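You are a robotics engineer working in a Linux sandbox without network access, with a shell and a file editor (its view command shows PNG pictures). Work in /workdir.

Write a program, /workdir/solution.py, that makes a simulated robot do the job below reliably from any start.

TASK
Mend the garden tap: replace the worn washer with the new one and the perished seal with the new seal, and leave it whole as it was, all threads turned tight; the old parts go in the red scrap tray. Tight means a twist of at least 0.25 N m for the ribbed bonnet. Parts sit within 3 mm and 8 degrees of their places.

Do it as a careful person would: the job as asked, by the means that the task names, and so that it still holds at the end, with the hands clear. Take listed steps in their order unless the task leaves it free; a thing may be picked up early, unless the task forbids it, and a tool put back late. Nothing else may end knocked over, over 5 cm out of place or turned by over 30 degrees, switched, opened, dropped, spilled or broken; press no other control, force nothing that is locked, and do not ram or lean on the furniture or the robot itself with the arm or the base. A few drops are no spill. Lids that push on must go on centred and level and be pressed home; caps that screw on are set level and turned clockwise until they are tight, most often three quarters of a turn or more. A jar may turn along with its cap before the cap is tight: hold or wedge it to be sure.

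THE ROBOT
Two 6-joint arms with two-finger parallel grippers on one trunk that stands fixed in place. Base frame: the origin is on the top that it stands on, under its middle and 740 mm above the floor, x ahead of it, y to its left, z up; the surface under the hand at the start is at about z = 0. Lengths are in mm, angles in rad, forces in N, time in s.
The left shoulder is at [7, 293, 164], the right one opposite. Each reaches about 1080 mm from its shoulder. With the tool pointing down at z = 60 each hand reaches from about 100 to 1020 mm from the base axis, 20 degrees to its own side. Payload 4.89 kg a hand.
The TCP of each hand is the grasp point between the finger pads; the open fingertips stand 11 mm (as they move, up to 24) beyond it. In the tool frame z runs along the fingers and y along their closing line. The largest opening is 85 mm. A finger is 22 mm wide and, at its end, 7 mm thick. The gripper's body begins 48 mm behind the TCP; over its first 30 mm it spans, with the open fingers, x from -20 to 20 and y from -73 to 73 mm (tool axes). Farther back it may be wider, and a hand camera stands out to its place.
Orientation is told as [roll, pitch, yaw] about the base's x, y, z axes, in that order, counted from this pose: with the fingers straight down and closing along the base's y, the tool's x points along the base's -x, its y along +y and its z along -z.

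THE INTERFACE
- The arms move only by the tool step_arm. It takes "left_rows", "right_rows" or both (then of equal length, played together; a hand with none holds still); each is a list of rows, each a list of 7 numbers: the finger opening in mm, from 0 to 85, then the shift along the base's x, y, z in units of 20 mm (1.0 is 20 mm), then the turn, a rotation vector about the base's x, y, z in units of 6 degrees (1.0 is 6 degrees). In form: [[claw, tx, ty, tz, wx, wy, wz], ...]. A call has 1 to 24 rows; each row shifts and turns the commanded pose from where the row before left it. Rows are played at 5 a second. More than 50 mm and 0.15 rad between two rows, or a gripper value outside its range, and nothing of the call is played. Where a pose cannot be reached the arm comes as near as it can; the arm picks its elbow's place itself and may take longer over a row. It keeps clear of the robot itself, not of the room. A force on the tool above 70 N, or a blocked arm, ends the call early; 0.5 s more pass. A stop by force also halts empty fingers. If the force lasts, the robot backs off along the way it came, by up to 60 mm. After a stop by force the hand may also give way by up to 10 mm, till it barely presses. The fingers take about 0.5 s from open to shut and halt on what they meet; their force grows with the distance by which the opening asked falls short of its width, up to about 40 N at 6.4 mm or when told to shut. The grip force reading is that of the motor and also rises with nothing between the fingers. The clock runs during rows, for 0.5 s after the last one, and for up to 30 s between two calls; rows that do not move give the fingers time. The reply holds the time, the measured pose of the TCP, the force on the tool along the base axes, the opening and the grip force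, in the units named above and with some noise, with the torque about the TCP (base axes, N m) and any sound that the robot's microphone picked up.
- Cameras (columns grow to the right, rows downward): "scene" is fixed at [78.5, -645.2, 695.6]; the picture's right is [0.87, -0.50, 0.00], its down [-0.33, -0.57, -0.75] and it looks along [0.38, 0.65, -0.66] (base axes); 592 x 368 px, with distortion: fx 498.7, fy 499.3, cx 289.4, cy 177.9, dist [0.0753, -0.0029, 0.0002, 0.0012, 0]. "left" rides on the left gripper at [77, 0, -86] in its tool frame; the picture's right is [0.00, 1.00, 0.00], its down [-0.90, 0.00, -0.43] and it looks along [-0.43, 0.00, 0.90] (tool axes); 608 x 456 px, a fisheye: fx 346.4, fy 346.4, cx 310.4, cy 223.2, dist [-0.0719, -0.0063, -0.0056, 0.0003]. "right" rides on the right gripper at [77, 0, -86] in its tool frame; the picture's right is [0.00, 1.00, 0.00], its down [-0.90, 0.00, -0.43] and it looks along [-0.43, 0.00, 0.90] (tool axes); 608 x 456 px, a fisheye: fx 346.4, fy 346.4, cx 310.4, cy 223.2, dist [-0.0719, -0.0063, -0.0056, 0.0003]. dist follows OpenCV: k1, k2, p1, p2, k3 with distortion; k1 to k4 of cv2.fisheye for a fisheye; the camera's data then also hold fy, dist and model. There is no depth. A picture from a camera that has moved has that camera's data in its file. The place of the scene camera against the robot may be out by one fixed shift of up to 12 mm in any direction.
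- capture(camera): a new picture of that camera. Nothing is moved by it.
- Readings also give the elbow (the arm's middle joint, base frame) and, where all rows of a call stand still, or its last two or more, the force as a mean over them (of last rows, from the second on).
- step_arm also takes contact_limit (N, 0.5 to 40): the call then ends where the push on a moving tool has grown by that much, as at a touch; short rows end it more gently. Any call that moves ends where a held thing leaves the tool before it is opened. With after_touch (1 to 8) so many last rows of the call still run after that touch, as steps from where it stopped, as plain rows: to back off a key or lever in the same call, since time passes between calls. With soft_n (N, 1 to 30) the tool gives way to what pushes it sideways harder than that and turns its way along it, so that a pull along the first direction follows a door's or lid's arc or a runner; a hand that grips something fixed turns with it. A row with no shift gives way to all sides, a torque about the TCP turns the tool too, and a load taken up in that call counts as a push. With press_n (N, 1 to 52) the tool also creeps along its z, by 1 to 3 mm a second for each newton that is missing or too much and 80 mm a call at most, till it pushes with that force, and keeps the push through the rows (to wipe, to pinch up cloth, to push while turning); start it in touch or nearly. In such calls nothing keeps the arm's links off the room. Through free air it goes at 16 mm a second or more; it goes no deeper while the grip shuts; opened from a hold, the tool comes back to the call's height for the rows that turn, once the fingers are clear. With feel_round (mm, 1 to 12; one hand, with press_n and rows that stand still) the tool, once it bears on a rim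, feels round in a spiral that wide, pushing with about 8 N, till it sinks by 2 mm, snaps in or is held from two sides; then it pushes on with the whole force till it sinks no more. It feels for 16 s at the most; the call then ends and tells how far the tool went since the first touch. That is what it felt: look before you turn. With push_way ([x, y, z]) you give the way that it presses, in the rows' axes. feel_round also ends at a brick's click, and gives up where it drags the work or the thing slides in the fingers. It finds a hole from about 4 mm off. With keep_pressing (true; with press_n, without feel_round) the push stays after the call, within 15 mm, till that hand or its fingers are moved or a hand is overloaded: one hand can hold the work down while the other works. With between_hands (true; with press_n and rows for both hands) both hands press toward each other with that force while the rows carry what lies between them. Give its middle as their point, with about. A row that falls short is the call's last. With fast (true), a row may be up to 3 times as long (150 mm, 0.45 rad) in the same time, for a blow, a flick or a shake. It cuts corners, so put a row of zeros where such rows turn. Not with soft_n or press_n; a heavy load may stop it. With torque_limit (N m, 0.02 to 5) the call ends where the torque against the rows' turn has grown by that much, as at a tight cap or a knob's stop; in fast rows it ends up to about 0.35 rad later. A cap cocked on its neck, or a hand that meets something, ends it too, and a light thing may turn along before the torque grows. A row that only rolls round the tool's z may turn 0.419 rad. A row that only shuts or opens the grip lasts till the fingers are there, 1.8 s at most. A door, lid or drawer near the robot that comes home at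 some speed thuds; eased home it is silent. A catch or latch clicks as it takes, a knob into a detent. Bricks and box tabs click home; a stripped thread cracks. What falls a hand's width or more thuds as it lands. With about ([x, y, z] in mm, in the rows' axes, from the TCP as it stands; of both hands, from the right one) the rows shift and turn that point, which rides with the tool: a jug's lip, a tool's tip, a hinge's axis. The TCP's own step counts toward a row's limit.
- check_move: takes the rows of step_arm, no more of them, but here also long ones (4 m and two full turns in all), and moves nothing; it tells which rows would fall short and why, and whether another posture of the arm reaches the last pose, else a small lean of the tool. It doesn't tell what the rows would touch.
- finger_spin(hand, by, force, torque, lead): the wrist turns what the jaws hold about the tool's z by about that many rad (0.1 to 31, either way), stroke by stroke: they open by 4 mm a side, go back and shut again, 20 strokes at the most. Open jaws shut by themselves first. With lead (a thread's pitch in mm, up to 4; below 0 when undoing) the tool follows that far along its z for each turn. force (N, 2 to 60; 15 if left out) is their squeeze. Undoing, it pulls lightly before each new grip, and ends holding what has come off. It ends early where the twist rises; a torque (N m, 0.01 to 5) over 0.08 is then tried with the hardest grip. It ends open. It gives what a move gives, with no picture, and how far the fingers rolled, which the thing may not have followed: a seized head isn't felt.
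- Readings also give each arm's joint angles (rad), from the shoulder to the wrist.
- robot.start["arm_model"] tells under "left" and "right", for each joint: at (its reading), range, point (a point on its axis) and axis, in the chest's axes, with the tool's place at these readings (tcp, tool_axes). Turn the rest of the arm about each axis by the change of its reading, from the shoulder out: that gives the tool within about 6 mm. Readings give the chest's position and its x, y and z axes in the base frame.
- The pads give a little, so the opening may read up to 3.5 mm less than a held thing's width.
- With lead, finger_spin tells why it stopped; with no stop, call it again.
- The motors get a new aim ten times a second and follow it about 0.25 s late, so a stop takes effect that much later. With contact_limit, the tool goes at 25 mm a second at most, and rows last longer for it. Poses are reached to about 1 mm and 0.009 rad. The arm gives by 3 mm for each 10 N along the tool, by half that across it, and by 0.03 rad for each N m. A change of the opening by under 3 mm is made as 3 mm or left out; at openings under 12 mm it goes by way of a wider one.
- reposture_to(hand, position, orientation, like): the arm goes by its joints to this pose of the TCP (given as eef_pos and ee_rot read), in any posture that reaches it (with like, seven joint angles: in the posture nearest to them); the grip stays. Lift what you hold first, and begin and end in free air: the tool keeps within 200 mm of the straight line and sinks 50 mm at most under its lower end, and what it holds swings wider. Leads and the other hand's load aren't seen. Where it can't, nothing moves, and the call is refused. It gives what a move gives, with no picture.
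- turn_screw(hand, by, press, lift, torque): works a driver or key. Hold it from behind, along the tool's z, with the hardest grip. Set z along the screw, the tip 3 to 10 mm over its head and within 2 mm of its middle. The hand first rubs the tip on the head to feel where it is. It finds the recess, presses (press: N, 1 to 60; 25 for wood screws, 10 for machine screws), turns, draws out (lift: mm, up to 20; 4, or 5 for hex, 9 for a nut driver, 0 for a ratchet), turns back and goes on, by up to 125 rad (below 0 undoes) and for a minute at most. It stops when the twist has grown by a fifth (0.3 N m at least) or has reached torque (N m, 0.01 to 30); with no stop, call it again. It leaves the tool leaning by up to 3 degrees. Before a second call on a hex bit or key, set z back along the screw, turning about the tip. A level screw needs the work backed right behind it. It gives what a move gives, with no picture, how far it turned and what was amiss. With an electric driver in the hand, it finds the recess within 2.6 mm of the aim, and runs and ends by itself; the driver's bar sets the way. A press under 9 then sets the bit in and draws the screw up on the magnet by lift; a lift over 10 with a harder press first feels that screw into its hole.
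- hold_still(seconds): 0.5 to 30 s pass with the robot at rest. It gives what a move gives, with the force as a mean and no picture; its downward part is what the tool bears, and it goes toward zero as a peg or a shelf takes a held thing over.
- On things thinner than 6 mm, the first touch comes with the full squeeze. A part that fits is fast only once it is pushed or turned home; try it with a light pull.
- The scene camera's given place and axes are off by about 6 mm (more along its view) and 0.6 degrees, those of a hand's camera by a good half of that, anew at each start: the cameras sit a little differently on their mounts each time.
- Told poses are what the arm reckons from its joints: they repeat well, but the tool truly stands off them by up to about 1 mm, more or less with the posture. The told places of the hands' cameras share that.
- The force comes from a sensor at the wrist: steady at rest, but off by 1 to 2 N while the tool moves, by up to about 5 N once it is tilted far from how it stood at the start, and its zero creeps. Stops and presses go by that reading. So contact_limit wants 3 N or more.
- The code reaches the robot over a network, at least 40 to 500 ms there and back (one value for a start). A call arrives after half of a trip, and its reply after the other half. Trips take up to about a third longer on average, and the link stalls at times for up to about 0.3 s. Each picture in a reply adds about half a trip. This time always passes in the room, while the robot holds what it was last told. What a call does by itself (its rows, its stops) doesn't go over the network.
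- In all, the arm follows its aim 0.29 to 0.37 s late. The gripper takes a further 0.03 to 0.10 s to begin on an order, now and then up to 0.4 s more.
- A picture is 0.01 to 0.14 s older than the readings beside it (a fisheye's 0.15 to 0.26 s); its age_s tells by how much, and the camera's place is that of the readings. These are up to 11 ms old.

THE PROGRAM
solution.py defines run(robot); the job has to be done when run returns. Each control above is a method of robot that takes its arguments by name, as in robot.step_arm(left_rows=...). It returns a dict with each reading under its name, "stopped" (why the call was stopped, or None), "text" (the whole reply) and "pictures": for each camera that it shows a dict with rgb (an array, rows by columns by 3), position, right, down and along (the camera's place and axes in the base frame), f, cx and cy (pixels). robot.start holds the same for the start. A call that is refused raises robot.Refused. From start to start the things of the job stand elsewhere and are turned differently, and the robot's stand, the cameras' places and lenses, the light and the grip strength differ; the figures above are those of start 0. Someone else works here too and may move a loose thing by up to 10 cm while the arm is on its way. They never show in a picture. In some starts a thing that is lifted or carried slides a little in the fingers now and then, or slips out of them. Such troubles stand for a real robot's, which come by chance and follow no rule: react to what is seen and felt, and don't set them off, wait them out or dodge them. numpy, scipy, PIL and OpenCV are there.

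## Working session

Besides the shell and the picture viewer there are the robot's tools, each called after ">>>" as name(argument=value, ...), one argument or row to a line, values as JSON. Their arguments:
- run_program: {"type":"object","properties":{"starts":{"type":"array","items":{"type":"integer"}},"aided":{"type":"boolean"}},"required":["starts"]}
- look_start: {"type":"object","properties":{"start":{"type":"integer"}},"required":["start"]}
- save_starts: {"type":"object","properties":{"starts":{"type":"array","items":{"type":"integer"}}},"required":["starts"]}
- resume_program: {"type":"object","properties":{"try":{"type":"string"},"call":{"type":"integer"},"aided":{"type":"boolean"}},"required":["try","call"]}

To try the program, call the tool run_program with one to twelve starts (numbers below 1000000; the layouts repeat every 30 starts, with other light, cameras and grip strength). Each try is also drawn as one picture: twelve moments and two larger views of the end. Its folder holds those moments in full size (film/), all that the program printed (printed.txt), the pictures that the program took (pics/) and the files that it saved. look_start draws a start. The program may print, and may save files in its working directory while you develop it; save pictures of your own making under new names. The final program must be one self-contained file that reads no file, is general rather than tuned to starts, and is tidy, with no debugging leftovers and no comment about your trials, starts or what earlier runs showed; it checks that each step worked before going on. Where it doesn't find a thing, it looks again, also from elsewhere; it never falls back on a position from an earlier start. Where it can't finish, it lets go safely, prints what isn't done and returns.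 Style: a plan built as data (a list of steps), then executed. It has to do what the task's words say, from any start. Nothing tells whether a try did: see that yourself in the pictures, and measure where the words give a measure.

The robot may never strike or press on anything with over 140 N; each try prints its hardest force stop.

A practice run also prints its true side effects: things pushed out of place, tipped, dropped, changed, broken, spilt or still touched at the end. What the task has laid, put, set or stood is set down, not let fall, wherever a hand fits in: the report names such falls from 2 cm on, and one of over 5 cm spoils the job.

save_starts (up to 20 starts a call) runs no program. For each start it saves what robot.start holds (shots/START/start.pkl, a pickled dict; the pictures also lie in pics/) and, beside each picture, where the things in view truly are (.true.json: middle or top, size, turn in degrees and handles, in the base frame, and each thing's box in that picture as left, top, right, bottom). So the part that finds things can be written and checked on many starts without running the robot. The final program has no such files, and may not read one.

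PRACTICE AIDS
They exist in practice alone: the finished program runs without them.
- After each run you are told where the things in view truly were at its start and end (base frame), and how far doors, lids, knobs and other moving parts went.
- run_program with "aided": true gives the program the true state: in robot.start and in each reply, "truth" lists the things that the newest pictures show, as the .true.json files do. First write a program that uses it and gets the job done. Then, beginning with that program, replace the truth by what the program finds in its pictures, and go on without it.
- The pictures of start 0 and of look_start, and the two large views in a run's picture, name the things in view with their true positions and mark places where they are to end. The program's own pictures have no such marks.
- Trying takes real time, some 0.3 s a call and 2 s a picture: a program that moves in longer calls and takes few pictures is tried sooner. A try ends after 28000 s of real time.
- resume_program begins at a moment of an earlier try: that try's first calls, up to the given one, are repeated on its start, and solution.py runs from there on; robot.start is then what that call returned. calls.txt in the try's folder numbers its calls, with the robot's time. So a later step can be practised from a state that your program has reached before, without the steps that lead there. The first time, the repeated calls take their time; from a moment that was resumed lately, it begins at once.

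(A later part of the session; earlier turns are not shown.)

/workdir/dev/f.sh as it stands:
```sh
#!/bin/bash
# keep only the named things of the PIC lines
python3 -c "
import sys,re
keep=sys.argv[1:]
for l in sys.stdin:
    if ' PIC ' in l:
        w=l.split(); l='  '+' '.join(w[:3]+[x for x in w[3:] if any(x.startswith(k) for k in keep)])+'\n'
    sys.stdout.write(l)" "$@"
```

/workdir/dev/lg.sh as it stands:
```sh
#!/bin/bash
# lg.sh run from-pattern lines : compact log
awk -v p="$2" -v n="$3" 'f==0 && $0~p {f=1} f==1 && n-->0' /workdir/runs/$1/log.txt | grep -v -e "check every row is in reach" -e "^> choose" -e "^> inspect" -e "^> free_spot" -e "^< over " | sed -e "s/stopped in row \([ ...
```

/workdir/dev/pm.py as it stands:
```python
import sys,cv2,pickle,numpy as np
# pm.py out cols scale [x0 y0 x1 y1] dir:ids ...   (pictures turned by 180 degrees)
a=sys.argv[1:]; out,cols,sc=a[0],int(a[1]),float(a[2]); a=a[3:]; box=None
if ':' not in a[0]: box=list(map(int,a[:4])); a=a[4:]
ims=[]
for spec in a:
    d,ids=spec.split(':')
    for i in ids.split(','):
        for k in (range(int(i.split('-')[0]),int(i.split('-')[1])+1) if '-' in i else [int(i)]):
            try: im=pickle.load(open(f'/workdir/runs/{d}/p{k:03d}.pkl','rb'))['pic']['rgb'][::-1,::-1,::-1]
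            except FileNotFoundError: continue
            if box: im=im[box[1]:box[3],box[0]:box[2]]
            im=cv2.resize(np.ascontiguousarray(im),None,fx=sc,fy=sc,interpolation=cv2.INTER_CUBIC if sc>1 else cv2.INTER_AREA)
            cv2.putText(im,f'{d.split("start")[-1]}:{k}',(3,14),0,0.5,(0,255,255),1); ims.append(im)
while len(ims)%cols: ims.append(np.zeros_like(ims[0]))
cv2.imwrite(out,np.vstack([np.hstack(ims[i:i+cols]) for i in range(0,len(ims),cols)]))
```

View /workdir/runs/062_start259/film.png

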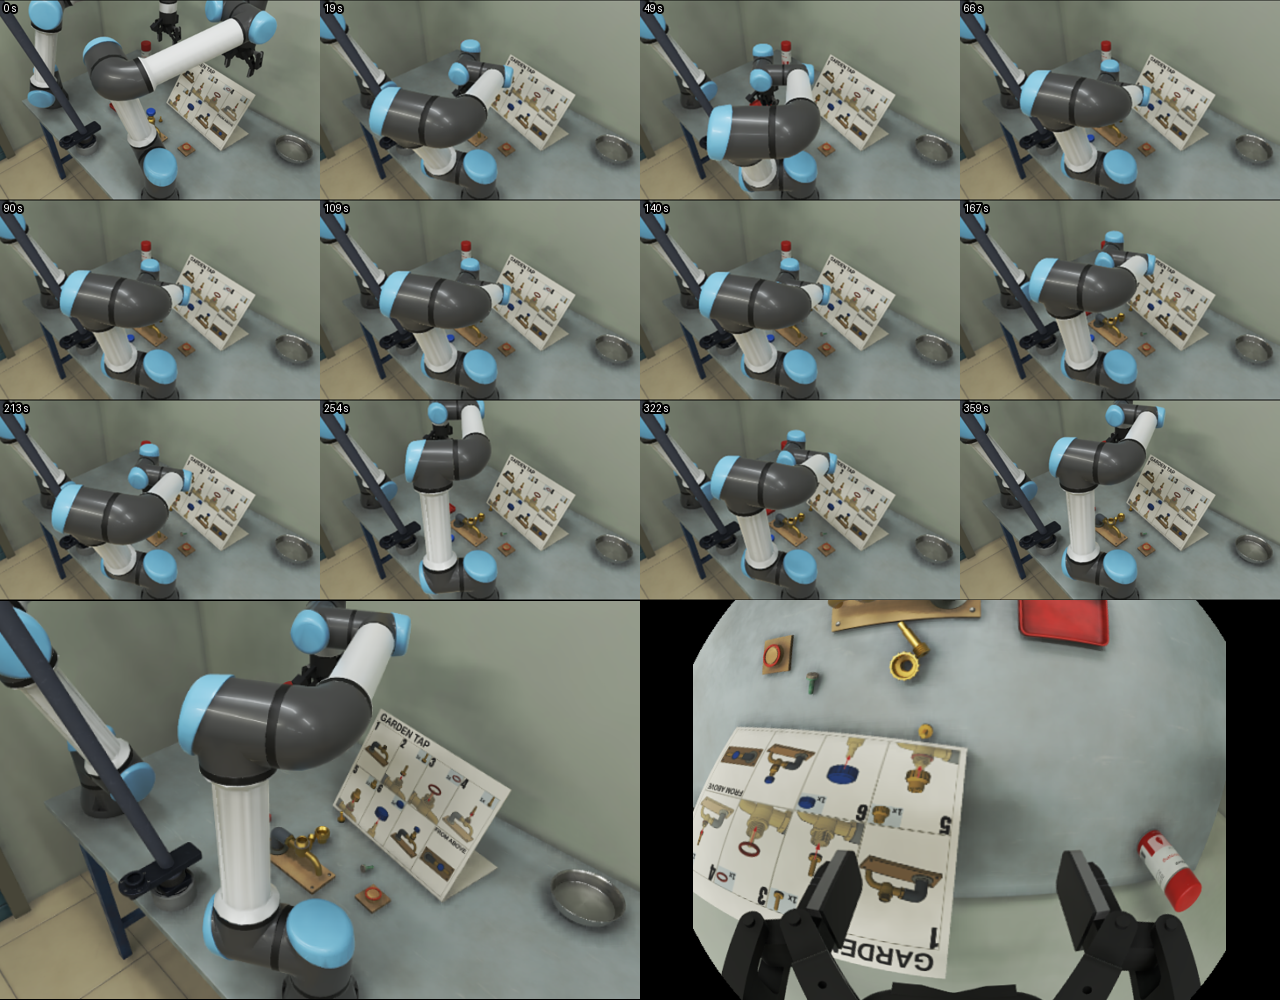

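```bash
cd /workdir; for d in runs/0[3-6]*; do [ -f $d/log.txt ] || continue; grep -n "left the tool" $d/log.txt | grep step | while IFS= read -r l; do n=${l%%:*}; ctx=$(head -$n $d/log.txt | grep "^> " | grep -v choose | tail -2 | tr '\n' ' ' | cut -c1-90); echo "$(basename $d) $(echo $l | cut -d' ' -f2-8 | cut -c1-60) | $ctx"; done; done | cut -c1-190; ls -d runs/0[3-6]* | wc -l
```

```text
045_start34 #150 step6 t292 [271.4, -59.5, 138.2] [-0.002, | > grasp ['old seal', [268.71, -50.33, 100.0], [0.0, 0.43, 0.9]]  > draw_out ['old seal', 2
046_start103 #151 step5 t256 [270.1, -61.0, 140.7] [0.002, | > grasp ['old seal', [267.15, -50.62, 100.0], [-0.01, 0.43, 0.9]]  > draw_out ['old seal',
046_start109 #152 step5 t254 [269.7, -159.8, 146.5] [0.0, | > grasp ['old seal', [267.6, -149.41, 100.0], [0.0, 0.43, 0.9]]  > draw_out ['old seal', 2
046_start111 #157 step5 t263 [222.2, 40.6, 151.7] [-0.002, | > grasp ['old seal', [218.68, 49.88, 100.0], [0.0, 0.43, 0.9]]  > draw_out ['old seal', 25
046_start113 #86 step14 t177 [203.3, 0.6, 202.7] [0.003, | > free_spot []  > over [[176.0, -20.0, 0.0]]  
046_start119 #71 step6 t152 [219.5, -150.0, 184.7] [-0.003, | > grasp ['bonnet', [219.15, -149.69, 92.4]]  > draw_out ['bonnet', 54.32, 10.0]  
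046_start126 #154 step5 t308 [220.1, -11.8, 128.4] [0.002, | > grasp ['old seal', [217.1, -0.49, 100.0], [0.0, 0.43, 0.9]]  > draw_out ['old seal', 25.
046_start128 #158 step5 t275 [270.5, -9.6, 148.9] [0.0, | > grasp ['old seal', [267.55, 0.88, 100.0], [0.0, 0.43, 0.9]]  > draw_out ['old seal', 25.
047_start103 #13 step1 t231 [267.7, -50.5, 125.4] [0.004, | 
049_start103 #13 step1 t229 [267.6, -50.2, 135.0] [0.007, | 
050_start103 #5 step1 t223 [267.7, -50.9, 152.7] [0.007, | 
052_start103 #154 step8 t459 [267.4, -49.7, 120.3] [0.0, | > on_neck ['old seal']  > level_seal ['old seal']  
053_start103 #37 step4 t266 [141.9, 68.0, 48.1] [-0.005, | > turn_up ['spindle']  > grasp ['spindle']  
054_start103 #566 step7 t922 [487.4, 96.8, 158.4] [-0.003, | > study ['bonnet', [340.94, -24.28, 0.0]]  > study ['bonnet', [487.66, 96.81, 0.0]]  
056_start153 #264 step24 t436 [165.7, -82.6, 206.0] [0.003, | > grasp ['bonnet']  > offer [3.3, 99.9, 3.0]  
056_start153 #299 step12 t483 [120.0, -119.1, 205.4] [0.0, | > grasp ['bonnet']  > put_aside []  
056_start170 #194 step13 t309 [268.3, -55.2, 154.9] [-0.273, | > take_by_wall ['new seal', -2.98]  > grasp ['new seal']  
056_start171 #76 step15 t160 [218.4, 50.3, 147.4] [0.002, | > grasp ['bonnet']  > draw_out []  
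056_start171 #84 step10 t182 [311.6, 99.5, 204.7] [0.0, | > draw_out []  > put_aside []  
056_start178 #252 step24 t467 [335.5, -26.3, 205.5] [0.0, | > grasp ['bonnet']  > offer [3.31, 99.9, 3.0]  
057_start195 #168 step3 t295 [269.6, -161.2, 155.3] [-0.003, | > pinch_old_seal []  > grasp ['old seal']  
060_start210 #194 step4 t312 [268.0, -49.6, 121.2] [0.004, | > raise_old_seal []  > press_seal [-1.57]  
060_start215 #203 step13 t401 [296.6, 136.4, 34.8] [0.0, | > over [[287.94, 124.83, 4.0]]  > set_down [[295.96, 136.97, 32.5, 2.36, -0.31, -0.31], 't
060_start221 #913 step19 t1340 [220.3, -98.7, 203.0] [0.002, | > grasp ['spindle']  > offer [1.45, 94.5, 2.5]  
060_start221 #951 step23 t1382 [219.9, -172.2, 201.7] [-0.004, | > grasp ['spindle']  > put_aside []  
060_start221 #995 step12 t1432 [138.3, -64.1, 201.0] [0.0, | > grasp ['spindle']  > put_aside []  
060_start224 #959 step8 t1439 [203.0, 90.9, 40.7] [-0.002, | > recognise [['View', 'View', 'View'], 'spindle', [206.74, 116.99, 11.37]]  > winkle_out [
060_start224 #1144 step24 t1696 [357.5, 45.7, 176.4] [0.005, | > grasp ['bonnet']  > offer [3.39, 99.9, 3.0]  
060_start227 #103 step14 t186 [139.4, -96.8, 204.8] [0.005, | > draw_out []  > put_aside []  
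060_start227 #267 step5 t462 [202.3, -127.3, 60.0] [-0.002, | > take_by_wall ['new seal', 0.0]  > grasp ['new seal']  
062_start252 #150 step4 t248 [320.4, -102.7, 49.1] [0.002, | > turn_up ['worn washer']  > grasp ['worn washer']  
062_start252 #171 step20 t279 [294.1, -114.1, 178.4] [-0.599, | > grasp ['worn washer']  > put_aside []  
062_start255 #144 step4 t238 [336.2, -245.1, 46.6] [0.005, | > turn_up ['worn washer']  > grasp ['worn washer']  
062_start256 #265 step15 t399 [189.8, -100.1, 160.0] [-0.142, | > grasp ['new seal']  > gauge_held_seal []  
062_start269 #462 step10 t796 [372.6, -199.0, 177.9] [0.009, | > winkle_out ['new washer']  > put_aside []  
108
```

```bash
cd /workdir; sed -n 200,300p runs/062_start252/log.txt | grep -v "check every" | dev/f.sh worwash | cut -c1-190 | grep -v PIC
```

```text
> study ['worn washer', [386.13, -167.84, 0.0]] 
  #121 step2 t208 [386.3, -167.0, 135.3] [0.003, -0.003, -2.096] F [-0.5, -0.4, -0.1] Tz 0.02 w 70.4  
  #124 step9 t211 [386.1, -168.0, 135.1] [0.0, 0.002, 0.002] F [-0.8, -0.4, 0.2] Tz 0.02 w 70.4  
  #127 step9 t214 [386.1, -167.9, 135.0] [-0.002, 0.0, 2.098] F [-1.0, -0.7, -0.2] Tz 0.01 w 70.4  
> recognise [['View', 'View', 'View'], 'worn washer', [386.13, -167.84, 0.0]] 
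< study []
   AT worn washer lost [ 386.13 -167.84   16.5 ] tilt 0 way 0 [sc 1.00 al 1.00 seen 1.00 ov 0.65]
  #129 step1 t215 [386.3, -168.2, 156.1] [-0.002, 0.0, 2.096] F [-0.4, 0.0, -1.4] Tz 0.0 w 70.4  
  #131 step16 t219 [386.2, -168.1, 330.0] [0.0, -0.003, -0.004] F [-0.6, -0.7, -0.9] Tz 0.01 w 85.1  
> study ['worn washer', [314.14, -103.97, 0.0]] 
  #134 step16 t224 [314.4, -103.7, 155.6] [0.0, 0.002, -2.093] F [0.2, -0.3, 0.0] Tz 0.01 w 70.4  
  #137 step7 t226 [314.5, -103.6, 155.7] [0.003, 0.004, 0.003] F [-0.8, 0.0, -0.5] Tz 0.0 w 70.4  
  #140 step7 t229 [314.7, -103.5, 155.6] [0.002, 0.0, 2.093] F [-0.8, -0.6, -0.4] Tz 0.01 w 70.4  
> recognise [['View', 'View', 'View'], 'worn washer', [314.14, -103.97, 0.0]] 
< recognise ('FIT', [297.3, -105.81, 13.34], [0.98, 0.12, -0.18], 100.56, 0.82, 1.0, 0.99)
< study ['View', 'View', 'View']
   AT worn washer bench [ 313.4  -103.89   10.31] tilt 101 way 7 [sc 0.82 al 1.00 seen 0.99 ov 0.72]
< search ['View', 'View', 'View']
< locate ['View', 'View', 'View']
> turn_up ['worn washer'] 
  #142 step1 t232 [314.7, -103.5, 155.6] [0.002, 0.0, 2.091] F [-0.6, -0.7, -0.2] Tz 0.0 w 70.4  
> choose  
< choose [320.72, -103.01, 28.54, 3.26, 0.0, 0.0]
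  #144 step10 t234 [320.8, -102.5, 156.1] [0.001, -0.002, -3.023] F [-0.9, -0.4, -0.6] Tz 0.03 w 23.7  
  #145 step2 t236 [321.1, -103.4, 156.0] [0.002, -0.002, -3.025] F [-0.7, 0.0, -0.8] Tz 0.01 w 23.7  
  #146 step2 t237 [320.8, -102.4, 156.0] [0.002, -0.002, -3.025] F [-1.0, -0.4, -0.6] Tz 0.01 w 23.7  
  #147 step24 t242 [320.5, -102.5, 41.1] [0.002, -0.002, -3.025] F [0.0, -0.1, 0.2] Tz 0.02 w 23.7 {'contact_limit': 3.0} 
  #148 step8 t245 [320.4, -102.6, 28.9] [0.002, -0.002, -3.025] F [-0.7, 0.3, 0.0] Tz 0.02 w 23.7 {'contact_limit': 3.0} 
> grasp ['worn washer'] 
  #149 step2 t246 [320.4, -102.7, 29.0] [0.002, -0.002, -3.025] F [-0.7, -0.4, 0.3] Tz 0.02 w 8.0  
< grasp True
  #150 step4 t248 [320.4, -102.7, 49.1] [0.002, -0.002, -3.025] F [-0.5, 0.1, -0.9] Tz 0.0 w 0.0  ['stopped in row 4 (right hand): the held thing left the tool; the commanded pose is now the
  #151 step2 t249 [320.4, -102.7, 49.0] [0.002, -0.002, -3.025] F [-0.8, 0.1, -0.7] Tz 0.0 w 0.0  
  #152 step2 t250 [320.4, -102.7, 49.0] [0.002, -0.002, -3.025] F [-0.6, -0.1, -0.8] Tz 0.01 w 24.0  
<! turn_up Trouble('the worn washer slipped out of the fingers') 
<! fetch Trouble('the worn washer slipped out of the fingers') 
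<! raise_new_seal Trouble('the worn washer slipped out of the fingers') 
> recover [] 
  #153 step3 t252 [320.3, -102.8, 155.4] [0.0, 0.0, -3.025] F [-0.9, -0.2, -1.2] Tz 0.0 w 24.0  
> raise_new_seal [] 
> fetch ['worn washer'] 
> locate ['worn washer'] 
> search ['worn washer'] 
> study ['worn washer', [297.25, -105.44, 0.0]] 
  #154 step1 t253 [320.3, -102.7, 155.3] [0.002, -0.002, -3.025] F [-0.9, -0.1, -1.2] Tz 0.01 w 24.0  
  #156 step10 t256 [297.2, -105.7, 156.2] [-0.002, 0.001, 2.098] F [-0.1, 0.0, -0.4] Tz 0.02 w 70.4  
  #159 step7 t258 [297.0, -105.8, 156.1] [0.0, 0.0, -0.004] F [-0.6, -0.4, -0.3] Tz 0.01 w 70.4  
  #162 step7 t261 [297.3, -105.7, 156.1] [-0.002, -0.003, -2.098] F [-0.4, 0.2, -1.0] Tz 0.01 w 70.4  
> recognise [['View', 'View', 'View'], 'worn washer', [297.25, -105.44, 0.0]] 
< recognise ('FIT', [325.2, -129.46, 9.21], [0.43, 0.9, 0.09], 84.76, 0.81, 1.0, 0.98)
< study ['View', 'View', 'View']
   AT worn washer bench [ 332.37 -114.67   10.72] tilt 85 way 64 [sc 0.81 al 1.00 seen 0.98 ov 0.69]
< search ['View', 'View', 'View']
< locate ['View', 'View', 'View']
> turn_up ['worn washer'] 
> choose  
< choose [339.72, -99.48, 26.93, -2.02, -0.63, 0.31]
  #165 step7 t265 [339.6, -99.4, 156.1] [0.0, -0.703, -2.018] F [-4.2, -1.6, -3.2] Tz 0.28 w 24.0  
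  #166 step24 t270 [339.8, -99.5, 38.6] [0.0, -0.703, -2.018] F [-3.6, -2.0, -2.8] Tz 0.22 w 24.0 {'contact_limit': 3.0} 
  #167 step9 t273 [339.5, -99.5, 26.6] [0.0, -0.702, -2.018] F [-3.7, -1.3, -2.4] Tz 0.23 w 24.0 {'contact_limit': 3.0} 
> grasp ['worn washer'] 
  #168 step2 t274 [339.5, -99.5, 26.6] [0.0, -0.702, -2.018] F [-3.6, -1.2, -2.6] Tz 0.23 w 8.0  
< grasp True
  #169 step4 t276 [339.6, -99.1, 46.7] [0.0, -0.702, -2.018] F [-3.8, -1.5, -3.6] Tz 0.23 w 8.0  
> put_aside [] 
> choose  
< choose [266.28, -124.0, 34.64, 0.0, 0.0, 0.78]
  #171 step20 t279 [294.1, -114.1, 178.4] [-0.599, 0.258, -0.836] F [-3.9, 1.8, -2.5] Tz 0.24 w 0.0  ['heard: thud', 'stopped in row 14 (right hand): the held thing left the tool; the comman
  #172 step2 t280 [294.2, -114.1, 178.4] [-0.599, 0.256, -0.838] F [-3.8, 1.9, -2.5] Tz 0.24 w 0.0  
  #173 step2 t282 [294.2, -114.1, 178.4] [-0.599, 0.256, -0.838] F [-3.8, 1.7, -2.4] Tz 0.24 w 24.0  
<! put_aside Trouble('the worn washer slipped out of the fingers') 
<! turn_up Trouble('the worn washer slipped out of the fingers') 
<! fetch Trouble('the worn washer slipped out of the fingers') 
<! raise_new_seal Trouble('the worn washer slipped out of the fingers') 
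> recover [] 
> raise_new_seal [] 
> fetch ['worn washer'] 
> locate ['worn washer'] 
```

```bash
cd /workdir; cat dev/w14.py; cat dev/base.py; grep -n -e "> study" -e "PIC" -e "AT " -e "< recog" runs/062_start259/log.txt | sed -n 12,70p | cut -c1-150
```

```text
exec(open('/workdir/dev/w10.py').read())
KEY = {'old seal': 'perished seal', 'handwheel': 'blue handwheel', 'bonnet': 'ribbed bonnet', 'spindle': 'brass spindle'}
_fi=Fit.__init__
def _f2(s,*a,**k): _fi(s,*a,**k); Fit.last=s
Fit.__init__=_f2
def one(a):
    d,name,(spot,ks,call,line)=a; key=KEY.get(name,name)
    job=job_of(d,call); vs=[view_of(job,d,k) for k in ks]; t=next((v.T[key] for v in vs if key in v.T),None); t0=time.time()
    # the other parts as they truly were
    for n,p in job.parts.items():
        if n!=name and p.place=='hand': p.place='lost'
    part=job.parts[name]; part.place='lost'; Fit.last=None
    ok=job.recognise(vs,part,spot); f=Fit.last
    c=np.array(t['centre']) if t else np.zeros(3)
    good=ok and np.linalg.norm(ok.middle-c)<6
    if not ok and apart(spot,c)>45 and (not f or f.overlap<MINOV): return None
    tag='GOOD' if good else 'FALSE' if ok else 'miss' if apart(spot,c)<=45 else 'none'
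    if not f: return f'{tag} {d[-3:]} {name} {ks} off {apart(spot,c):.0f} nothing z {c[2]:.0f} tilt {t and t["tilt"]}'
    return f"{tag} {d[-3:]} {name} {ks[0]} off {apart(spot,c):3.0f} sc {f.score:.2f} al {f.alone:.2f} seen {f.seen:.2f} ov {f.overlap:.2f} err {f.middle-c} z {c[2]:.0f} tilt {np.degrees(f.tilt):.0f}/{t and t['tilt']} {time.time()-t0:.0f}s"
MINOV=0.35
from multiprocessing import Pool
J=[]
for a in sys.argv[1:]:
    name,pat,n=a.split(':'); name=name.replace('.',' ')
    for d in sorted(glob.glob('/workdir/runs/'+pat)):
        d=os.path.basename(d); J+=[(d,name,s) for s in studies(d,name)[:int(n)]]
cv2.setNumThreads(1)
with Pool(2) as p: print('\n'.join(filter(None,p.map(one,J,chunksize=1))))
import numpy as np, cv2, pickle, os, time
from scipy.spatial.transform import Rotation as Rot
np.set_printoptions(suppress=True,precision=3,linewidth=200)
R0=np.diag([-1.,1.,-1.])
def rpy(r,p,y): return Rot.from_euler('xyz',[r,p,y])
LOG=open('log.txt','a',buffering=1)
def P(*a): print(*a,file=LOG)
class Arm:
    def __init__(s,robot,side):
        s.r=robot; s.side=side; s.upd(robot.start); s.claw=85 if s.width>80 else 0
        s.cp=s.pos.copy(); s.cr=s.rot
    def upd(s,d):
        s.last=d; s.pos=np.array(d[s.side+'_eef_pos']); s.rot=Rot.from_euler('xyz',d[s.side+'_ee_rot'])
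        s.width=d[s.side+'_width']; s.force=np.array(d[s.side+'_wrist_force']); s.torque=np.array(d[s.side+'_torque'])
    def log(s,tag=''):
        d=s.last
        P(tag,'t',d['time'],s.pos,'F',s.force,'Tz',s.torque[2],'w',s.width,'gf',d[s.side+'_finger_force'],(d['stopped'] or '')[:60])
        ex=[l for l in d['text'].split('\n') if not l.startswith(('left_','right_','time','chest')) and 'allow a turn' not in l]
        ex=[l for l in ex if not l.startswith('stopped')]
        if ex: P('     ',ex)
    def rows(s,rows,tag='',**k):
        d=s.r.step_arm(**{s.side+'_rows':[[float(x) for x in r] for r in rows]},**k); s.upd(d); s.log(tag); return d
    def go(s,p=None,rot=None,claw=None,step=30,astep=0.13,tag='go',extra=0,**k):
        if claw is not None: s.claw=claw
        p=s.cp if p is None else np.array(p,float); rot=s.cr if rot is None else rot
        dp=p-s.cp; dr=(rot*s.cr.inv()).as_rotvec()
        n=max(1,int(np.ceil(max(np.linalg.norm(dp)/step,np.linalg.norm(dr)/astep))))
        rows=[[s.claw,*(dp/n/20),*(dr/n/np.radians(6))]]*n+[[s.claw,0,0,0,0,0,0]]*extra
        while rows:
            d=s.rows(rows[:24],tag,**k); rows=rows[24:]
            if d['stopped']: 
                s.sync(); return d
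        s.cp=p; s.cr=rot
        return d
    def sync(s): s.cp=s.pos.copy(); s.cr=s.rot
    def grip(s,w,n=3,tag='grip'):
        s.claw=w; return s.rows([[w,0,0,0,0,0,0]]*n,tag)
    def shot(s,name,cam=None):
        cam=cam or s.side
        d=s.r.capture(camera=cam); p=d['pictures'][cam]
        pickle.dump({'pic':p,'truth':d.get('truth'),'pos':s.pos,'rot':s.rot.as_matrix(),'width':s.width},open(name+'.pkl','wb'))
        cv2.imwrite(name+'.png',p['rgb'][...,::-1]); return p
def truth(d): return {t['name']:t for t in d.get('truth',[])}
def tr(robot,names=None,cam='scene'):
    T=truth(robot.capture(camera=cam))
    P('   TRUTH',[(n,t.get('centre'),t.get('yaw'),t.get('tilt'),t.get('foot_top_z')) for n,t in T.items() if (names is None or any(k in n for k in names))]); return T
def spin(A,**k):
    d=A.r.finger_spin(hand=A.side,**k); A.upd(d); A.log('spin'); A.sync(); print({k:v for k,v in d.items() if not k.startswith(('left','right','chest','text','truth','pictures'))}); return d
def roll(A,ang,dz=0,step=0.4,tag='roll',extra=0,**k):
    n=int(np.ceil(abs(ang)/step)); 
    if dz: n=int(np.ceil(abs(ang)/min(step,0.14))) if k.pop('slow',False) else n
    rows=[[A.claw,0,0,dz/n/20,0,0,ang/n/np.radians(6)]]*n+[[A.claw,0,0,0,0,0,0]]*extra
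    while rows:
        d=A.rows(rows[:24],tag,**k); rows=rows[24:]
        if d['stopped']: A.sync(); return d
    A.cp=A.cp+[0,0,dz]; A.cr=rpy(0,0,ang)*A.cr
    return d
def fine(A,p,n=3):
    p=np.array(p,float); A.go(p)
    for i in range(n):
        e=p-A.pos
        if np.abs(e[:2]).max()<0.25: break
        A.go(A.cp+[e[0],e[1],0],tag='fine')
def down(A,z,step=2,lim=3,tag='down'):
    A.go([A.cp[0],A.cp[1],z],step=step,contact_limit=lim,tag=tag)
def up(A,z,step=20,**k): A.go([A.cp[0],A.cp[1],z],step=step,**k)
def side(A,name):
    A.go([230,-50,200],rpy(0,-0.8,0),claw=85); A.go([240,-50,120]); A.shot(name); A.go([230,-50,200])
def st(robot,A,tag,names,shot=None):
    A.shot(shot or 'tmp'); T={t['name']:t for t in pickle.load(open((shot or 'tmp')+'.pkl','rb'))['truth']}
    P('ST',tag,A.pos,'F',A.force,'w',A.width,'gf',A.last['right_finger_force'],[(n,t.get('centre'),t.get('yaw'),t.get('tilt')) for n,t in T.items() if any(k in n for k in names)],(A.last['stopped'] or '')[30:50]); return T
def Y(a): return rpy(0,0,a)
def turn_to(A,yaw0,yaw1,**k): return roll(A,yaw1-yaw0,**k)
def park(robot,A,p,z,open_,zt=250):
    up(A,zt,30); A.go([p[0],p[1],zt],Y(0),step=40); up(A,z+8,30); down(A,z-8,1.5); P('ST parked',A.pos); A.grip(open_,2); up(A,230,40)
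import json,glob
def layout(robot):
    T0=truth(robot.start)
    for s in range(30):
        T={}
        for f in sorted(glob.glob(f'/workdir/shots/{s}/pics/*.true.json')):
            for t in json.load(open(f))['things']: T[t['name']]=t
        if np.allclose(T['garden tap leaflet']['centre'],T0['garden tap leaflet']['centre'],atol=1): return s,T
def pick_yaw(p,tap,cands=(0,-1.57,1.57)):
    def seg(q):
        y=np.clip(q[1],tap[1]-60,tap[1]+110); return np.hypot(q[0]-tap[0],q[1]-y)
    def sc(a):
        c,s=np.cos(a),np.sin(a); return min(seg(p[:2]+np.array([-c,-s])*85)-25,seg(p[:2]+np.array([-s,c])*55),seg(p[:2]-np.array([-s,c])*55),70-abs(a))
    return max(cands,key=sc)
def setup(robot):
    T=truth(robot.start); A=Arm(robot,'right'); L=Arm(robot,'left'); A.claw=25
    L.go([L.pos[0],L.pos[1],650],step=49)
    A.go([330,-150,330],step=45); T.update(truth(robot.capture(camera='right')))
    return A,T
def washer_to_boss(robot,A,T):
    c=np.array(T['new seal']['centre']); w=np.array(T['new washer']['centre']); tap=np.array(T['blue handwheel']['centre'])
    a=pick_yaw(w,tap); b=pick_yaw(c,tap)
    A.go([w[0],w[1],240],Y(a),step=45); A.go([w[0],w[1],44],step=45); A.grip(0,1); up(A,240,49); A.go([c[0],c[1],240],Y(b),step=45); A.go([c[0],c[1],70],step=45); down(A,60,1); A.grip(20,1)
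    return c,b

def path(A,poses,tag='path',extra=0,**k):
    rows=[];p,r=A.cp,A.cr
    for q,s in poses:
        rows.append([A.claw,*((np.array(q)-p)/20),*((s*r.inv()).as_rotvec()/np.radians(6))]); p,r=np.array(q,float),s
    rows+=[[A.claw,0,0,0,0,0,0]]*extra
    d=A.rows(rows,tag,**k)
    if d['stopped']: A.sync()
    else: A.cp,A.cr=p,r
    return d
def perch(robot,A,c,S,k,tilt=25,cz=100.5,cx=2.4,zend=99):
    # low side toward +y
    A.go([c[0],c[1],140],Y(-1.57),claw=46); up(A,109.8); A.grip(33,3); w=A.width
    h=19.8; up(A,cz+h,3)
    ps=[]
    for t in np.linspace(0,1,7)[1:]:
        R=rpy(-np.radians(tilt)*t,0,0); ps.append((np.array([c[0],c[1]+cx*t*t,cz])+R.apply([0,0,h]),R*Y(-1.57)))
    path(A,ps,extra=1); st(robot,A,f'tilted w0={w}',S,f'p{k}a')
    A.go(A.cp+[0,0,zend-cz],extra=1); A.grip(44,2); T=st(robot,A,'released',S,f'p{k}b'); up(A,150)
    return T
def wall(robot,A,c,S,k,off=4.5,op=28,dz=0.5):
    A.go([c[0],c[1]-off,150],Y(0),claw=op); up(A,130); down(A,120,1); z=A.pos[2]; st(robot,A,'rim',S,f'w{k}a'); up(A,z+dz); A.grip(0,3); st(robot,A,'wall',S,f'w{k}b')
    up(A,150,5); return st(robot,A,'lifted',S,f'w{k}c')

def axis(a): return np.array([np.cos(a),np.sin(a),0.])
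def strip(A,yaw):
    d=axis(yaw+np.pi/2); tip=A.cp-[0,0,24]; r0=A.cr; ps=[]
    for a in (0.1,0.2,0.3,0.3):
        R=Rot.from_rotvec(d*a); ps.append((tip+[0,0,11*np.sin(a)+0.5]+R.apply([0,0,24]),R*r0))
    path(A,ps)
def press(robot,A,c,S,k,op=31):
    A.go([c[0],c[1],150],Y(0),claw=op); up(A,127); down(A,110,2,lim=8); t=st(robot,A,'pressed',S,f'r{k}d'); up(A,150); return t
124:> study ['bonnet', [266.51, -149.83, 99.9]] 
128:  #88 PIC 12 
131:  #91 PIC 13 
134:  #94 PIC 14 
137:   AT bonnet lost [ 266.51 -149.83  118.4 ] tilt 0 way 0 [sc 1.00 al 1.00 seen 1.00 ov 0.72]
141:  #98 PIC 15 
144:  #101 PIC 16 
147:  #104 PIC 17 
150:  #107 PIC 18 
153:  #110 PIC 19 
154:> study ['bonnet', [334.06, -106.27, 0.0]] 
157:  #113 PIC 20 
160:  #116 PIC 21 
163:  #119 PIC 22 
166:   AT bonnet lost [ 266.51 -149.83  118.4 ] tilt 0 way 0 [sc 1.00 al 1.00 seen 1.00 ov 0.72]
167:> study ['bonnet', [378.78, -123.25, 0.0]] 
171:  #123 PIC 23 
174:  #126 PIC 24 
177:  #129 PIC 25 
180:   AT bonnet lost [ 266.51 -149.83  118.4 ] tilt 0 way 0 [sc 1.00 al 1.00 seen 1.00 ov 0.72]
185:  #134 PIC 26 
188:  #137 PIC 27 
191:  #140 PIC 28 
192:> study ['bonnet', [468.78, -88.88, 0.0]] 
195:  #143 PIC 29 
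198:   AT bonnet lost [ 266.51 -149.83  118.4 ] tilt 0 way 0 [sc 1.00 al 1.00 seen 1.00 ov 0.72]
202:  #147 PIC 30 
205:  #150 PIC 31 
227:> study ['bonnet', [266.51, -149.83, 99.9]] 
231:  #160 PIC 32 
234:  #163 PIC 33 
237:  #166 PIC 34 
240:   AT bonnet lost [ 266.51 -149.83  118.4 ] tilt 0 way 0 [sc 1.00 al 1.00 seen 1.00 ov 0.72]
244:  #170 PIC 35 
247:  #173 PIC 36 
250:  #176 PIC 37 
253:  #179 PIC 38 
254:> study ['bonnet', [342.24, -106.19, 0.0]] 
257:  #182 PIC 39 
260:  #185 PIC 40 
263:  #188 PIC 41 
266:   AT bonnet lost [ 266.51 -149.83  118.4 ] tilt 0 way 0 [sc 1.00 al 1.00 seen 1.00 ov 0.72]
270:  #192 PIC 42 
271:> study ['bonnet', [378.58, -121.11, 0.0]] 
274:  #195 PIC 43 
277:  #198 PIC 44 
280:  #201 PIC 45 
283:   AT bonnet lost [ 266.51 -149.83  118.4 ] tilt 0 way 0 [sc 1.00 al 1.00 seen 1.00 ov 0.72]
287:  #205 PIC 46 
290:  #208 PIC 47 
293:  #211 PIC 48 
296:  #214 PIC 49 
299:  #217 PIC 50 
321:> study ['bonnet', [266.51, -149.83, 99.9]] 
325:  #227 PIC 51 
328:  #230 PIC 52 
331:  #233 PIC 53 
334:   AT bonnet lost [ 266.51 -149.83  118.4 ] tilt 0 way 0 [sc 1.00 al 1.00 seen 1.00 ov 0.72]
338:  #237 PIC 54 
```

```bash
cd /workdir; dev/lg.sh 062_start255 'DROP old' 40 150 | grep -e PIC -e AT -e "^>"; dev/lg.sh 062_start256 'DROP new washer' 75 190 | grep -v PIC
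```

```text
> recover [] 
> scrap_old_seal [] 
> on_neck ['old seal'] 
  #309 PIC 42 newwash[186,-113,16] newseal[335,-332,22]/9 spindle[173,-28,30] bonnet[365,-208,19] handwhe[368,-116,11] worwash[288,132,20] perseal[272
  #311 PIC 43 newwash[186,-113,16] newseal[335,-332,22]/9 spindle[173,-28,30] bonnet[365,-208,19] handwhe[368,-116,11] worwash[288,132,20] perseal[272
   AT old seal lost [ 268.19 -149.45   98.  ] tilt 0 way 0 [sc 0.98 al 0.99 seen 0.92 ov 0.90]
> locate ['old seal'] 
> search ['old seal'] 
> study ['old seal',[268.19,-149.45,98.0]] 
  #314 PIC 44 newwash[186,-113,16] newseal[335,-332,22]/9 spindle[173,-28,30] bonnet[365,-208,19] handwhe[368,-116,11] worwash[288,132,20] perseal[272
  #317 PIC 45 newwash[186,-113,16] newseal[335,-332,22]/9 spindle[173,-28,30] bonnet[365,-208,19] handwhe[368,-116,11] worwash[288,132,20] perseal[272
  #320 PIC 46 newwash[186,-113,16] newseal[335,-332,22]/9 spindle[173,-28,30] bonnet[365,-208,19] handwhe[368,-116,11] perseal[272,-134,94]/53 block[3
> recognise [['View','View','View'],'old seal',[268.19,-149.45,98.0]] 
   AT old seal lost [ 268.19 -149.45   98.  ] tilt 0 way 0 [sc 1.00 al 0.65 seen 0.29 ov 0.59]
  #324 PIC 47 newwash[186,-113,16] newseal[335,-332,22]/9 spindle[173,-28,30] bonnet[365,-208,19] handwhe[368,-116,11] worwash[288,132,20] perseal[272
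> study ['old seal',[308.05,-131.91,0.0]] 
  #327 PIC 48 newwash[186,-113,16] newseal[335,-332,22]/9 spindle[173,-28,30] bonnet[365,-208,19] handwhe[368,-116,11] worwash[288,132,20] perseal[272
DROP new washer [235.9,-46.9,178.4]
  #319 step2 t478 [235.9,-46.9,178.3] [~,-0.918] F [-0.3,-0.5,0.6] Tz 0.01 w 0.0  
  #320 step2 t480 [235.9,-46.9,178.3] [~,-0.918] F [-0.3,-0.3,0.4] Tz 0.01 w 24.1  
<! offer Trouble('the new washer slipped out of the fingers') 
<! drop_in Trouble('the new washer slipped out of the fingers') 
> recover [] 
> drop_in ['new washer'] 
> fetch ['new washer'] 
> locate ['new washer'] 
> search ['new washer'] 
> study ['new washer',[235.41,-46.11,0.0]] 
  #322 step2 t482 [235.3,-46.4,155.7] [~,-1.042] F [-0.7,-0.4,0.5] Tz 0.0 w 70.5  
  #325 step7 t484 [235.2,-46.4,155.5] [~,1.049] F [-0.9,0.2,0.6] Tz 0.01 w 70.5  
  #328 step7 t487 [235.2,-46.3,156.0] [~,-3.14] F [-0.8,-0.3,0.3] Tz -0.02 w 70.5  
> recognise [['View','View','View'],'new washer',[235.41,-46.11,0.0]] 
< recognise ('FIT',[200.31,-45.07,10.0],[~,1.0],0.0,0.95,1.0,1.0)
< study ['View','View','View']
   AT new washer bench [200.31 -45.07  26.5 ] tilt 0 way 0 [sc 0.95 al 1.00 seen 1.00 ov 0.87]
< search ['View','View','View']
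< locate ['View','View','View']
> pick_up ['new washer'] 
< choose [200.31,-45.07,54.5,0.0,0.0,0.0]
  #331 step24 t494 [200.7,-46.6,115.7] [~,-0.003] F [-0.7,-0.3,0.7] Tz 0.01 w 24.1  
  #332 step1 t495 [201.0,-45.6,114.5] [~,-0.002] F [-0.5,-0.4,0.5] Tz 0.01 w 24.1  
> sight ['new washer'] 
< sight False
   AT new washer lost [200.31 -45.07  26.5 ] tilt 0 way 0 [sc 1.00 al 0.02 seen 1.00 ov 0.51]
< pick_up False
> locate ['new washer'] 
> search ['new washer'] 
> study ['new washer',[200.31,-45.07,10.0]] 
  #334 step1 t496 [201.0,-45.4,156.0] [~,-0.002] F [-0.8,-0.2,0.0] Tz -0.02 w 24.1  
  #336 step4 t498 [200.1,-45.3,156.0] [~,-1.045] F [-0.7,-0.2,0.3] Tz 0.02 w 70.5  
  #339 step7 t500 [199.9,-45.2,156.0] [~,1.044] F [-1.0,-0.5,0.5] Tz 0.0 w 70.5  
  #342 step7 t503 [200.0,-45.1,156.3] [~,-3.136] F [-0.2,-0.4,0.1] Tz 0.02 w 70.5  
> recognise [['View','View','View'],'new washer',[200.31,-45.07,10.0]] 
< recognise ('FIT',[200.4,-45.08,10.0],[~,1.0],0.0,0.88,1.0,1.0)
< study ['View','View','View']
   AT new washer bench [200.4  -45.08  26.5 ] tilt 0 way 0 [sc 0.88 al 1.00 seen 1.00 ov 0.79]
< search ['View','View','View']
< locate ['View','View','View']
> pick_up ['new washer'] 
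< choose [200.4,-45.08,54.5,0.0,0.0,0.0]
  #345 step11 t508 [200.2,-45.4,115.5] [~,-0.002] F [-0.3,-0.6,0.6] Tz 0.0 w 23.5  
> sight ['new washer'] 
< sight False
   AT new washer lost [200.4  -45.08  26.5 ] tilt 0 way 0 [sc 0.99 al 0.47 seen 0.94 ov 0.63]
< pick_up False
> locate ['new washer'] 
> search ['new washer'] 
> study ['new washer',[200.4,-45.08,10.0]] 
  #347 step1 t509 [200.3,-45.0,155.9] [~,0.0] F [-0.6,-0.1,0.4] Tz -0.02 w 23.5  
  #349 step4 t511 [200.5,-44.8,155.4] [~,-1.049] F [-0.5,-0.3,0.2] Tz 0.01 w 69.9  
  #352 step7 t513 [200.4,-44.9,156.1] [~,1.049] F [-0.4,-0.3,0.5] Tz 0.01 w 69.9  
```

```bash
cd /workdir; cat dev/w13.py dev/w10.py; python dev/pm.py v/a.png 3 0.7 062_start255:42-46; grep -n "PIC" runs/062_start256/log.txt | awk -F: '$1>545' | head -8 | cut -c1-50; grep -n "DROP new washer" runs/062_start256/log.txt
```

```text
exec(open('/workdir/dev/w10.py').read())
# usage: name out run:pics ...   crops round the true place, with the mask
KEY = {'old seal': 'perished seal', 'handwheel': 'blue handwheel', 'bonnet': 'ribbed bonnet', 'spindle': 'brass spindle'}
tiles=[]
for a in sys.argv[1:]:
    name,d,ks=a.split(':'); name=name.replace('.',' ')
    for k in map(int,ks.split(',')):
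        job=job_of(d); v=view_of(job,d,k); part=job.parts[name]
        c=np.array(v.T[KEY.get(name,name)]['centre']) if KEY.get(name,name) in v.T else last
        last=c
        u=v.project(c).astype(int); R=60
        im=cv2.copyMakeBorder(v.picture['rgb'],R*3,R*3,R*3,R*3,0); m=cv2.copyMakeBorder(np.uint8(v.mask(part.shape.colour))*255,R*3,R*3,R*3,R*3,0)
        sl=np.s_[u[1]+2*R:u[1]+4*R,u[0]+2*R:u[0]+4*R]
        t=np.vstack([im[sl],np.dstack([m[sl]]*3)]); t=cv2.resize(t,None,fx=1.7,fy=1.7); cv2.putText(t,f'{d[-3:]}:{k}',(2,12),0,0.45,(255,255,0)); tiles.append(t)
n=6
while len(tiles)%n: tiles.append(tiles[0]*0)
cv2.imwrite('/workdir/v/a.png',np.vstack([np.hstack(tiles[i:i+n]) for i in range(0,len(tiles),n)])[...,::-1])
import sys,re,os,glob,pickle,time
for _f in sorted(glob.glob('/workdir/src/[a-e]_*.py')): exec(compile(open(_f).read(),_f,'exec'))
np.set_printoptions(suppress=True,precision=1,linewidth=200)
def job_of(d,call=10**9):
    f=[f for f in sorted(glob.glob(f'/workdir/runs/{d}/state*.pkl')) if int(f[-7:-4])<=call][-1]
    st=pickle.load(open(f,'rb')); job=Repair.__new__(Repair); job.parts=tap_parts()
    for n,x in st.pop('parts').items(): vars(job.parts[n]).update({k:x[k] for k in ('foot','axis','place')})
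    st['room']=np.float64(st['room']); st['free']=np.float64(st['free']); st['held']=None; vars(job).update(st); return job
def view_of(job,d,k):
    r=pickle.load(open(f'/workdir/runs/{d}/p{k:03d}.pkl','rb'))
    h=Hand.__new__(Hand); h.width=r['width']; h.point=np.array(r['pos']); h.turn=Rotation.from_euler('xyz',r['rot'])
    v=View(r['pic'],job.mount,h.fingers(),job.woods()); v.T={t['name']:t for t in r['truth'] or []}; return v
def studies(d,name):
    L=open(f'/workdir/runs/{d}/log.txt').read().split('\n'); out=[]; cur=None
    for l in L:
        m=re.match(r"> study \['"+name+r"', \[(.*)\]\]",l)
        if m: cur=[np.array(eval(m.group(1))),[],0]
        m=re.match(r"  #(\d+) PIC (\d+)",l)
        if m and cur: cur[1].append(int(m.group(2))); cur[2]=int(m.group(1))
        if l.startswith('   AT') and cur:
            if cur[1]: out.append((*cur,l))
            cur=None
    return out
556:  #323 PIC 45 newwash[201,-45,26] newseal[168,
559:  #326 PIC 46 newwash[201,-45,26] newseal[168,
562:  #329 PIC 47 newwash[201,-45,26] newseal[168,
576:  #333 PIC 48 newwash[201,-45,26] newseal[168,
586:  #337 PIC 49 newwash[201,-45,26] newseal[168,
589:  #340 PIC 50 newwash[201,-45,26] newseal[168,
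592:  #343 PIC 51 newwash[201,-45,26] newseal[168,
605:  #346 PIC 52 newwash[201,-45,26] newseal[168,
543:DROP new washer [235.9, -46.9, 178.4]
```

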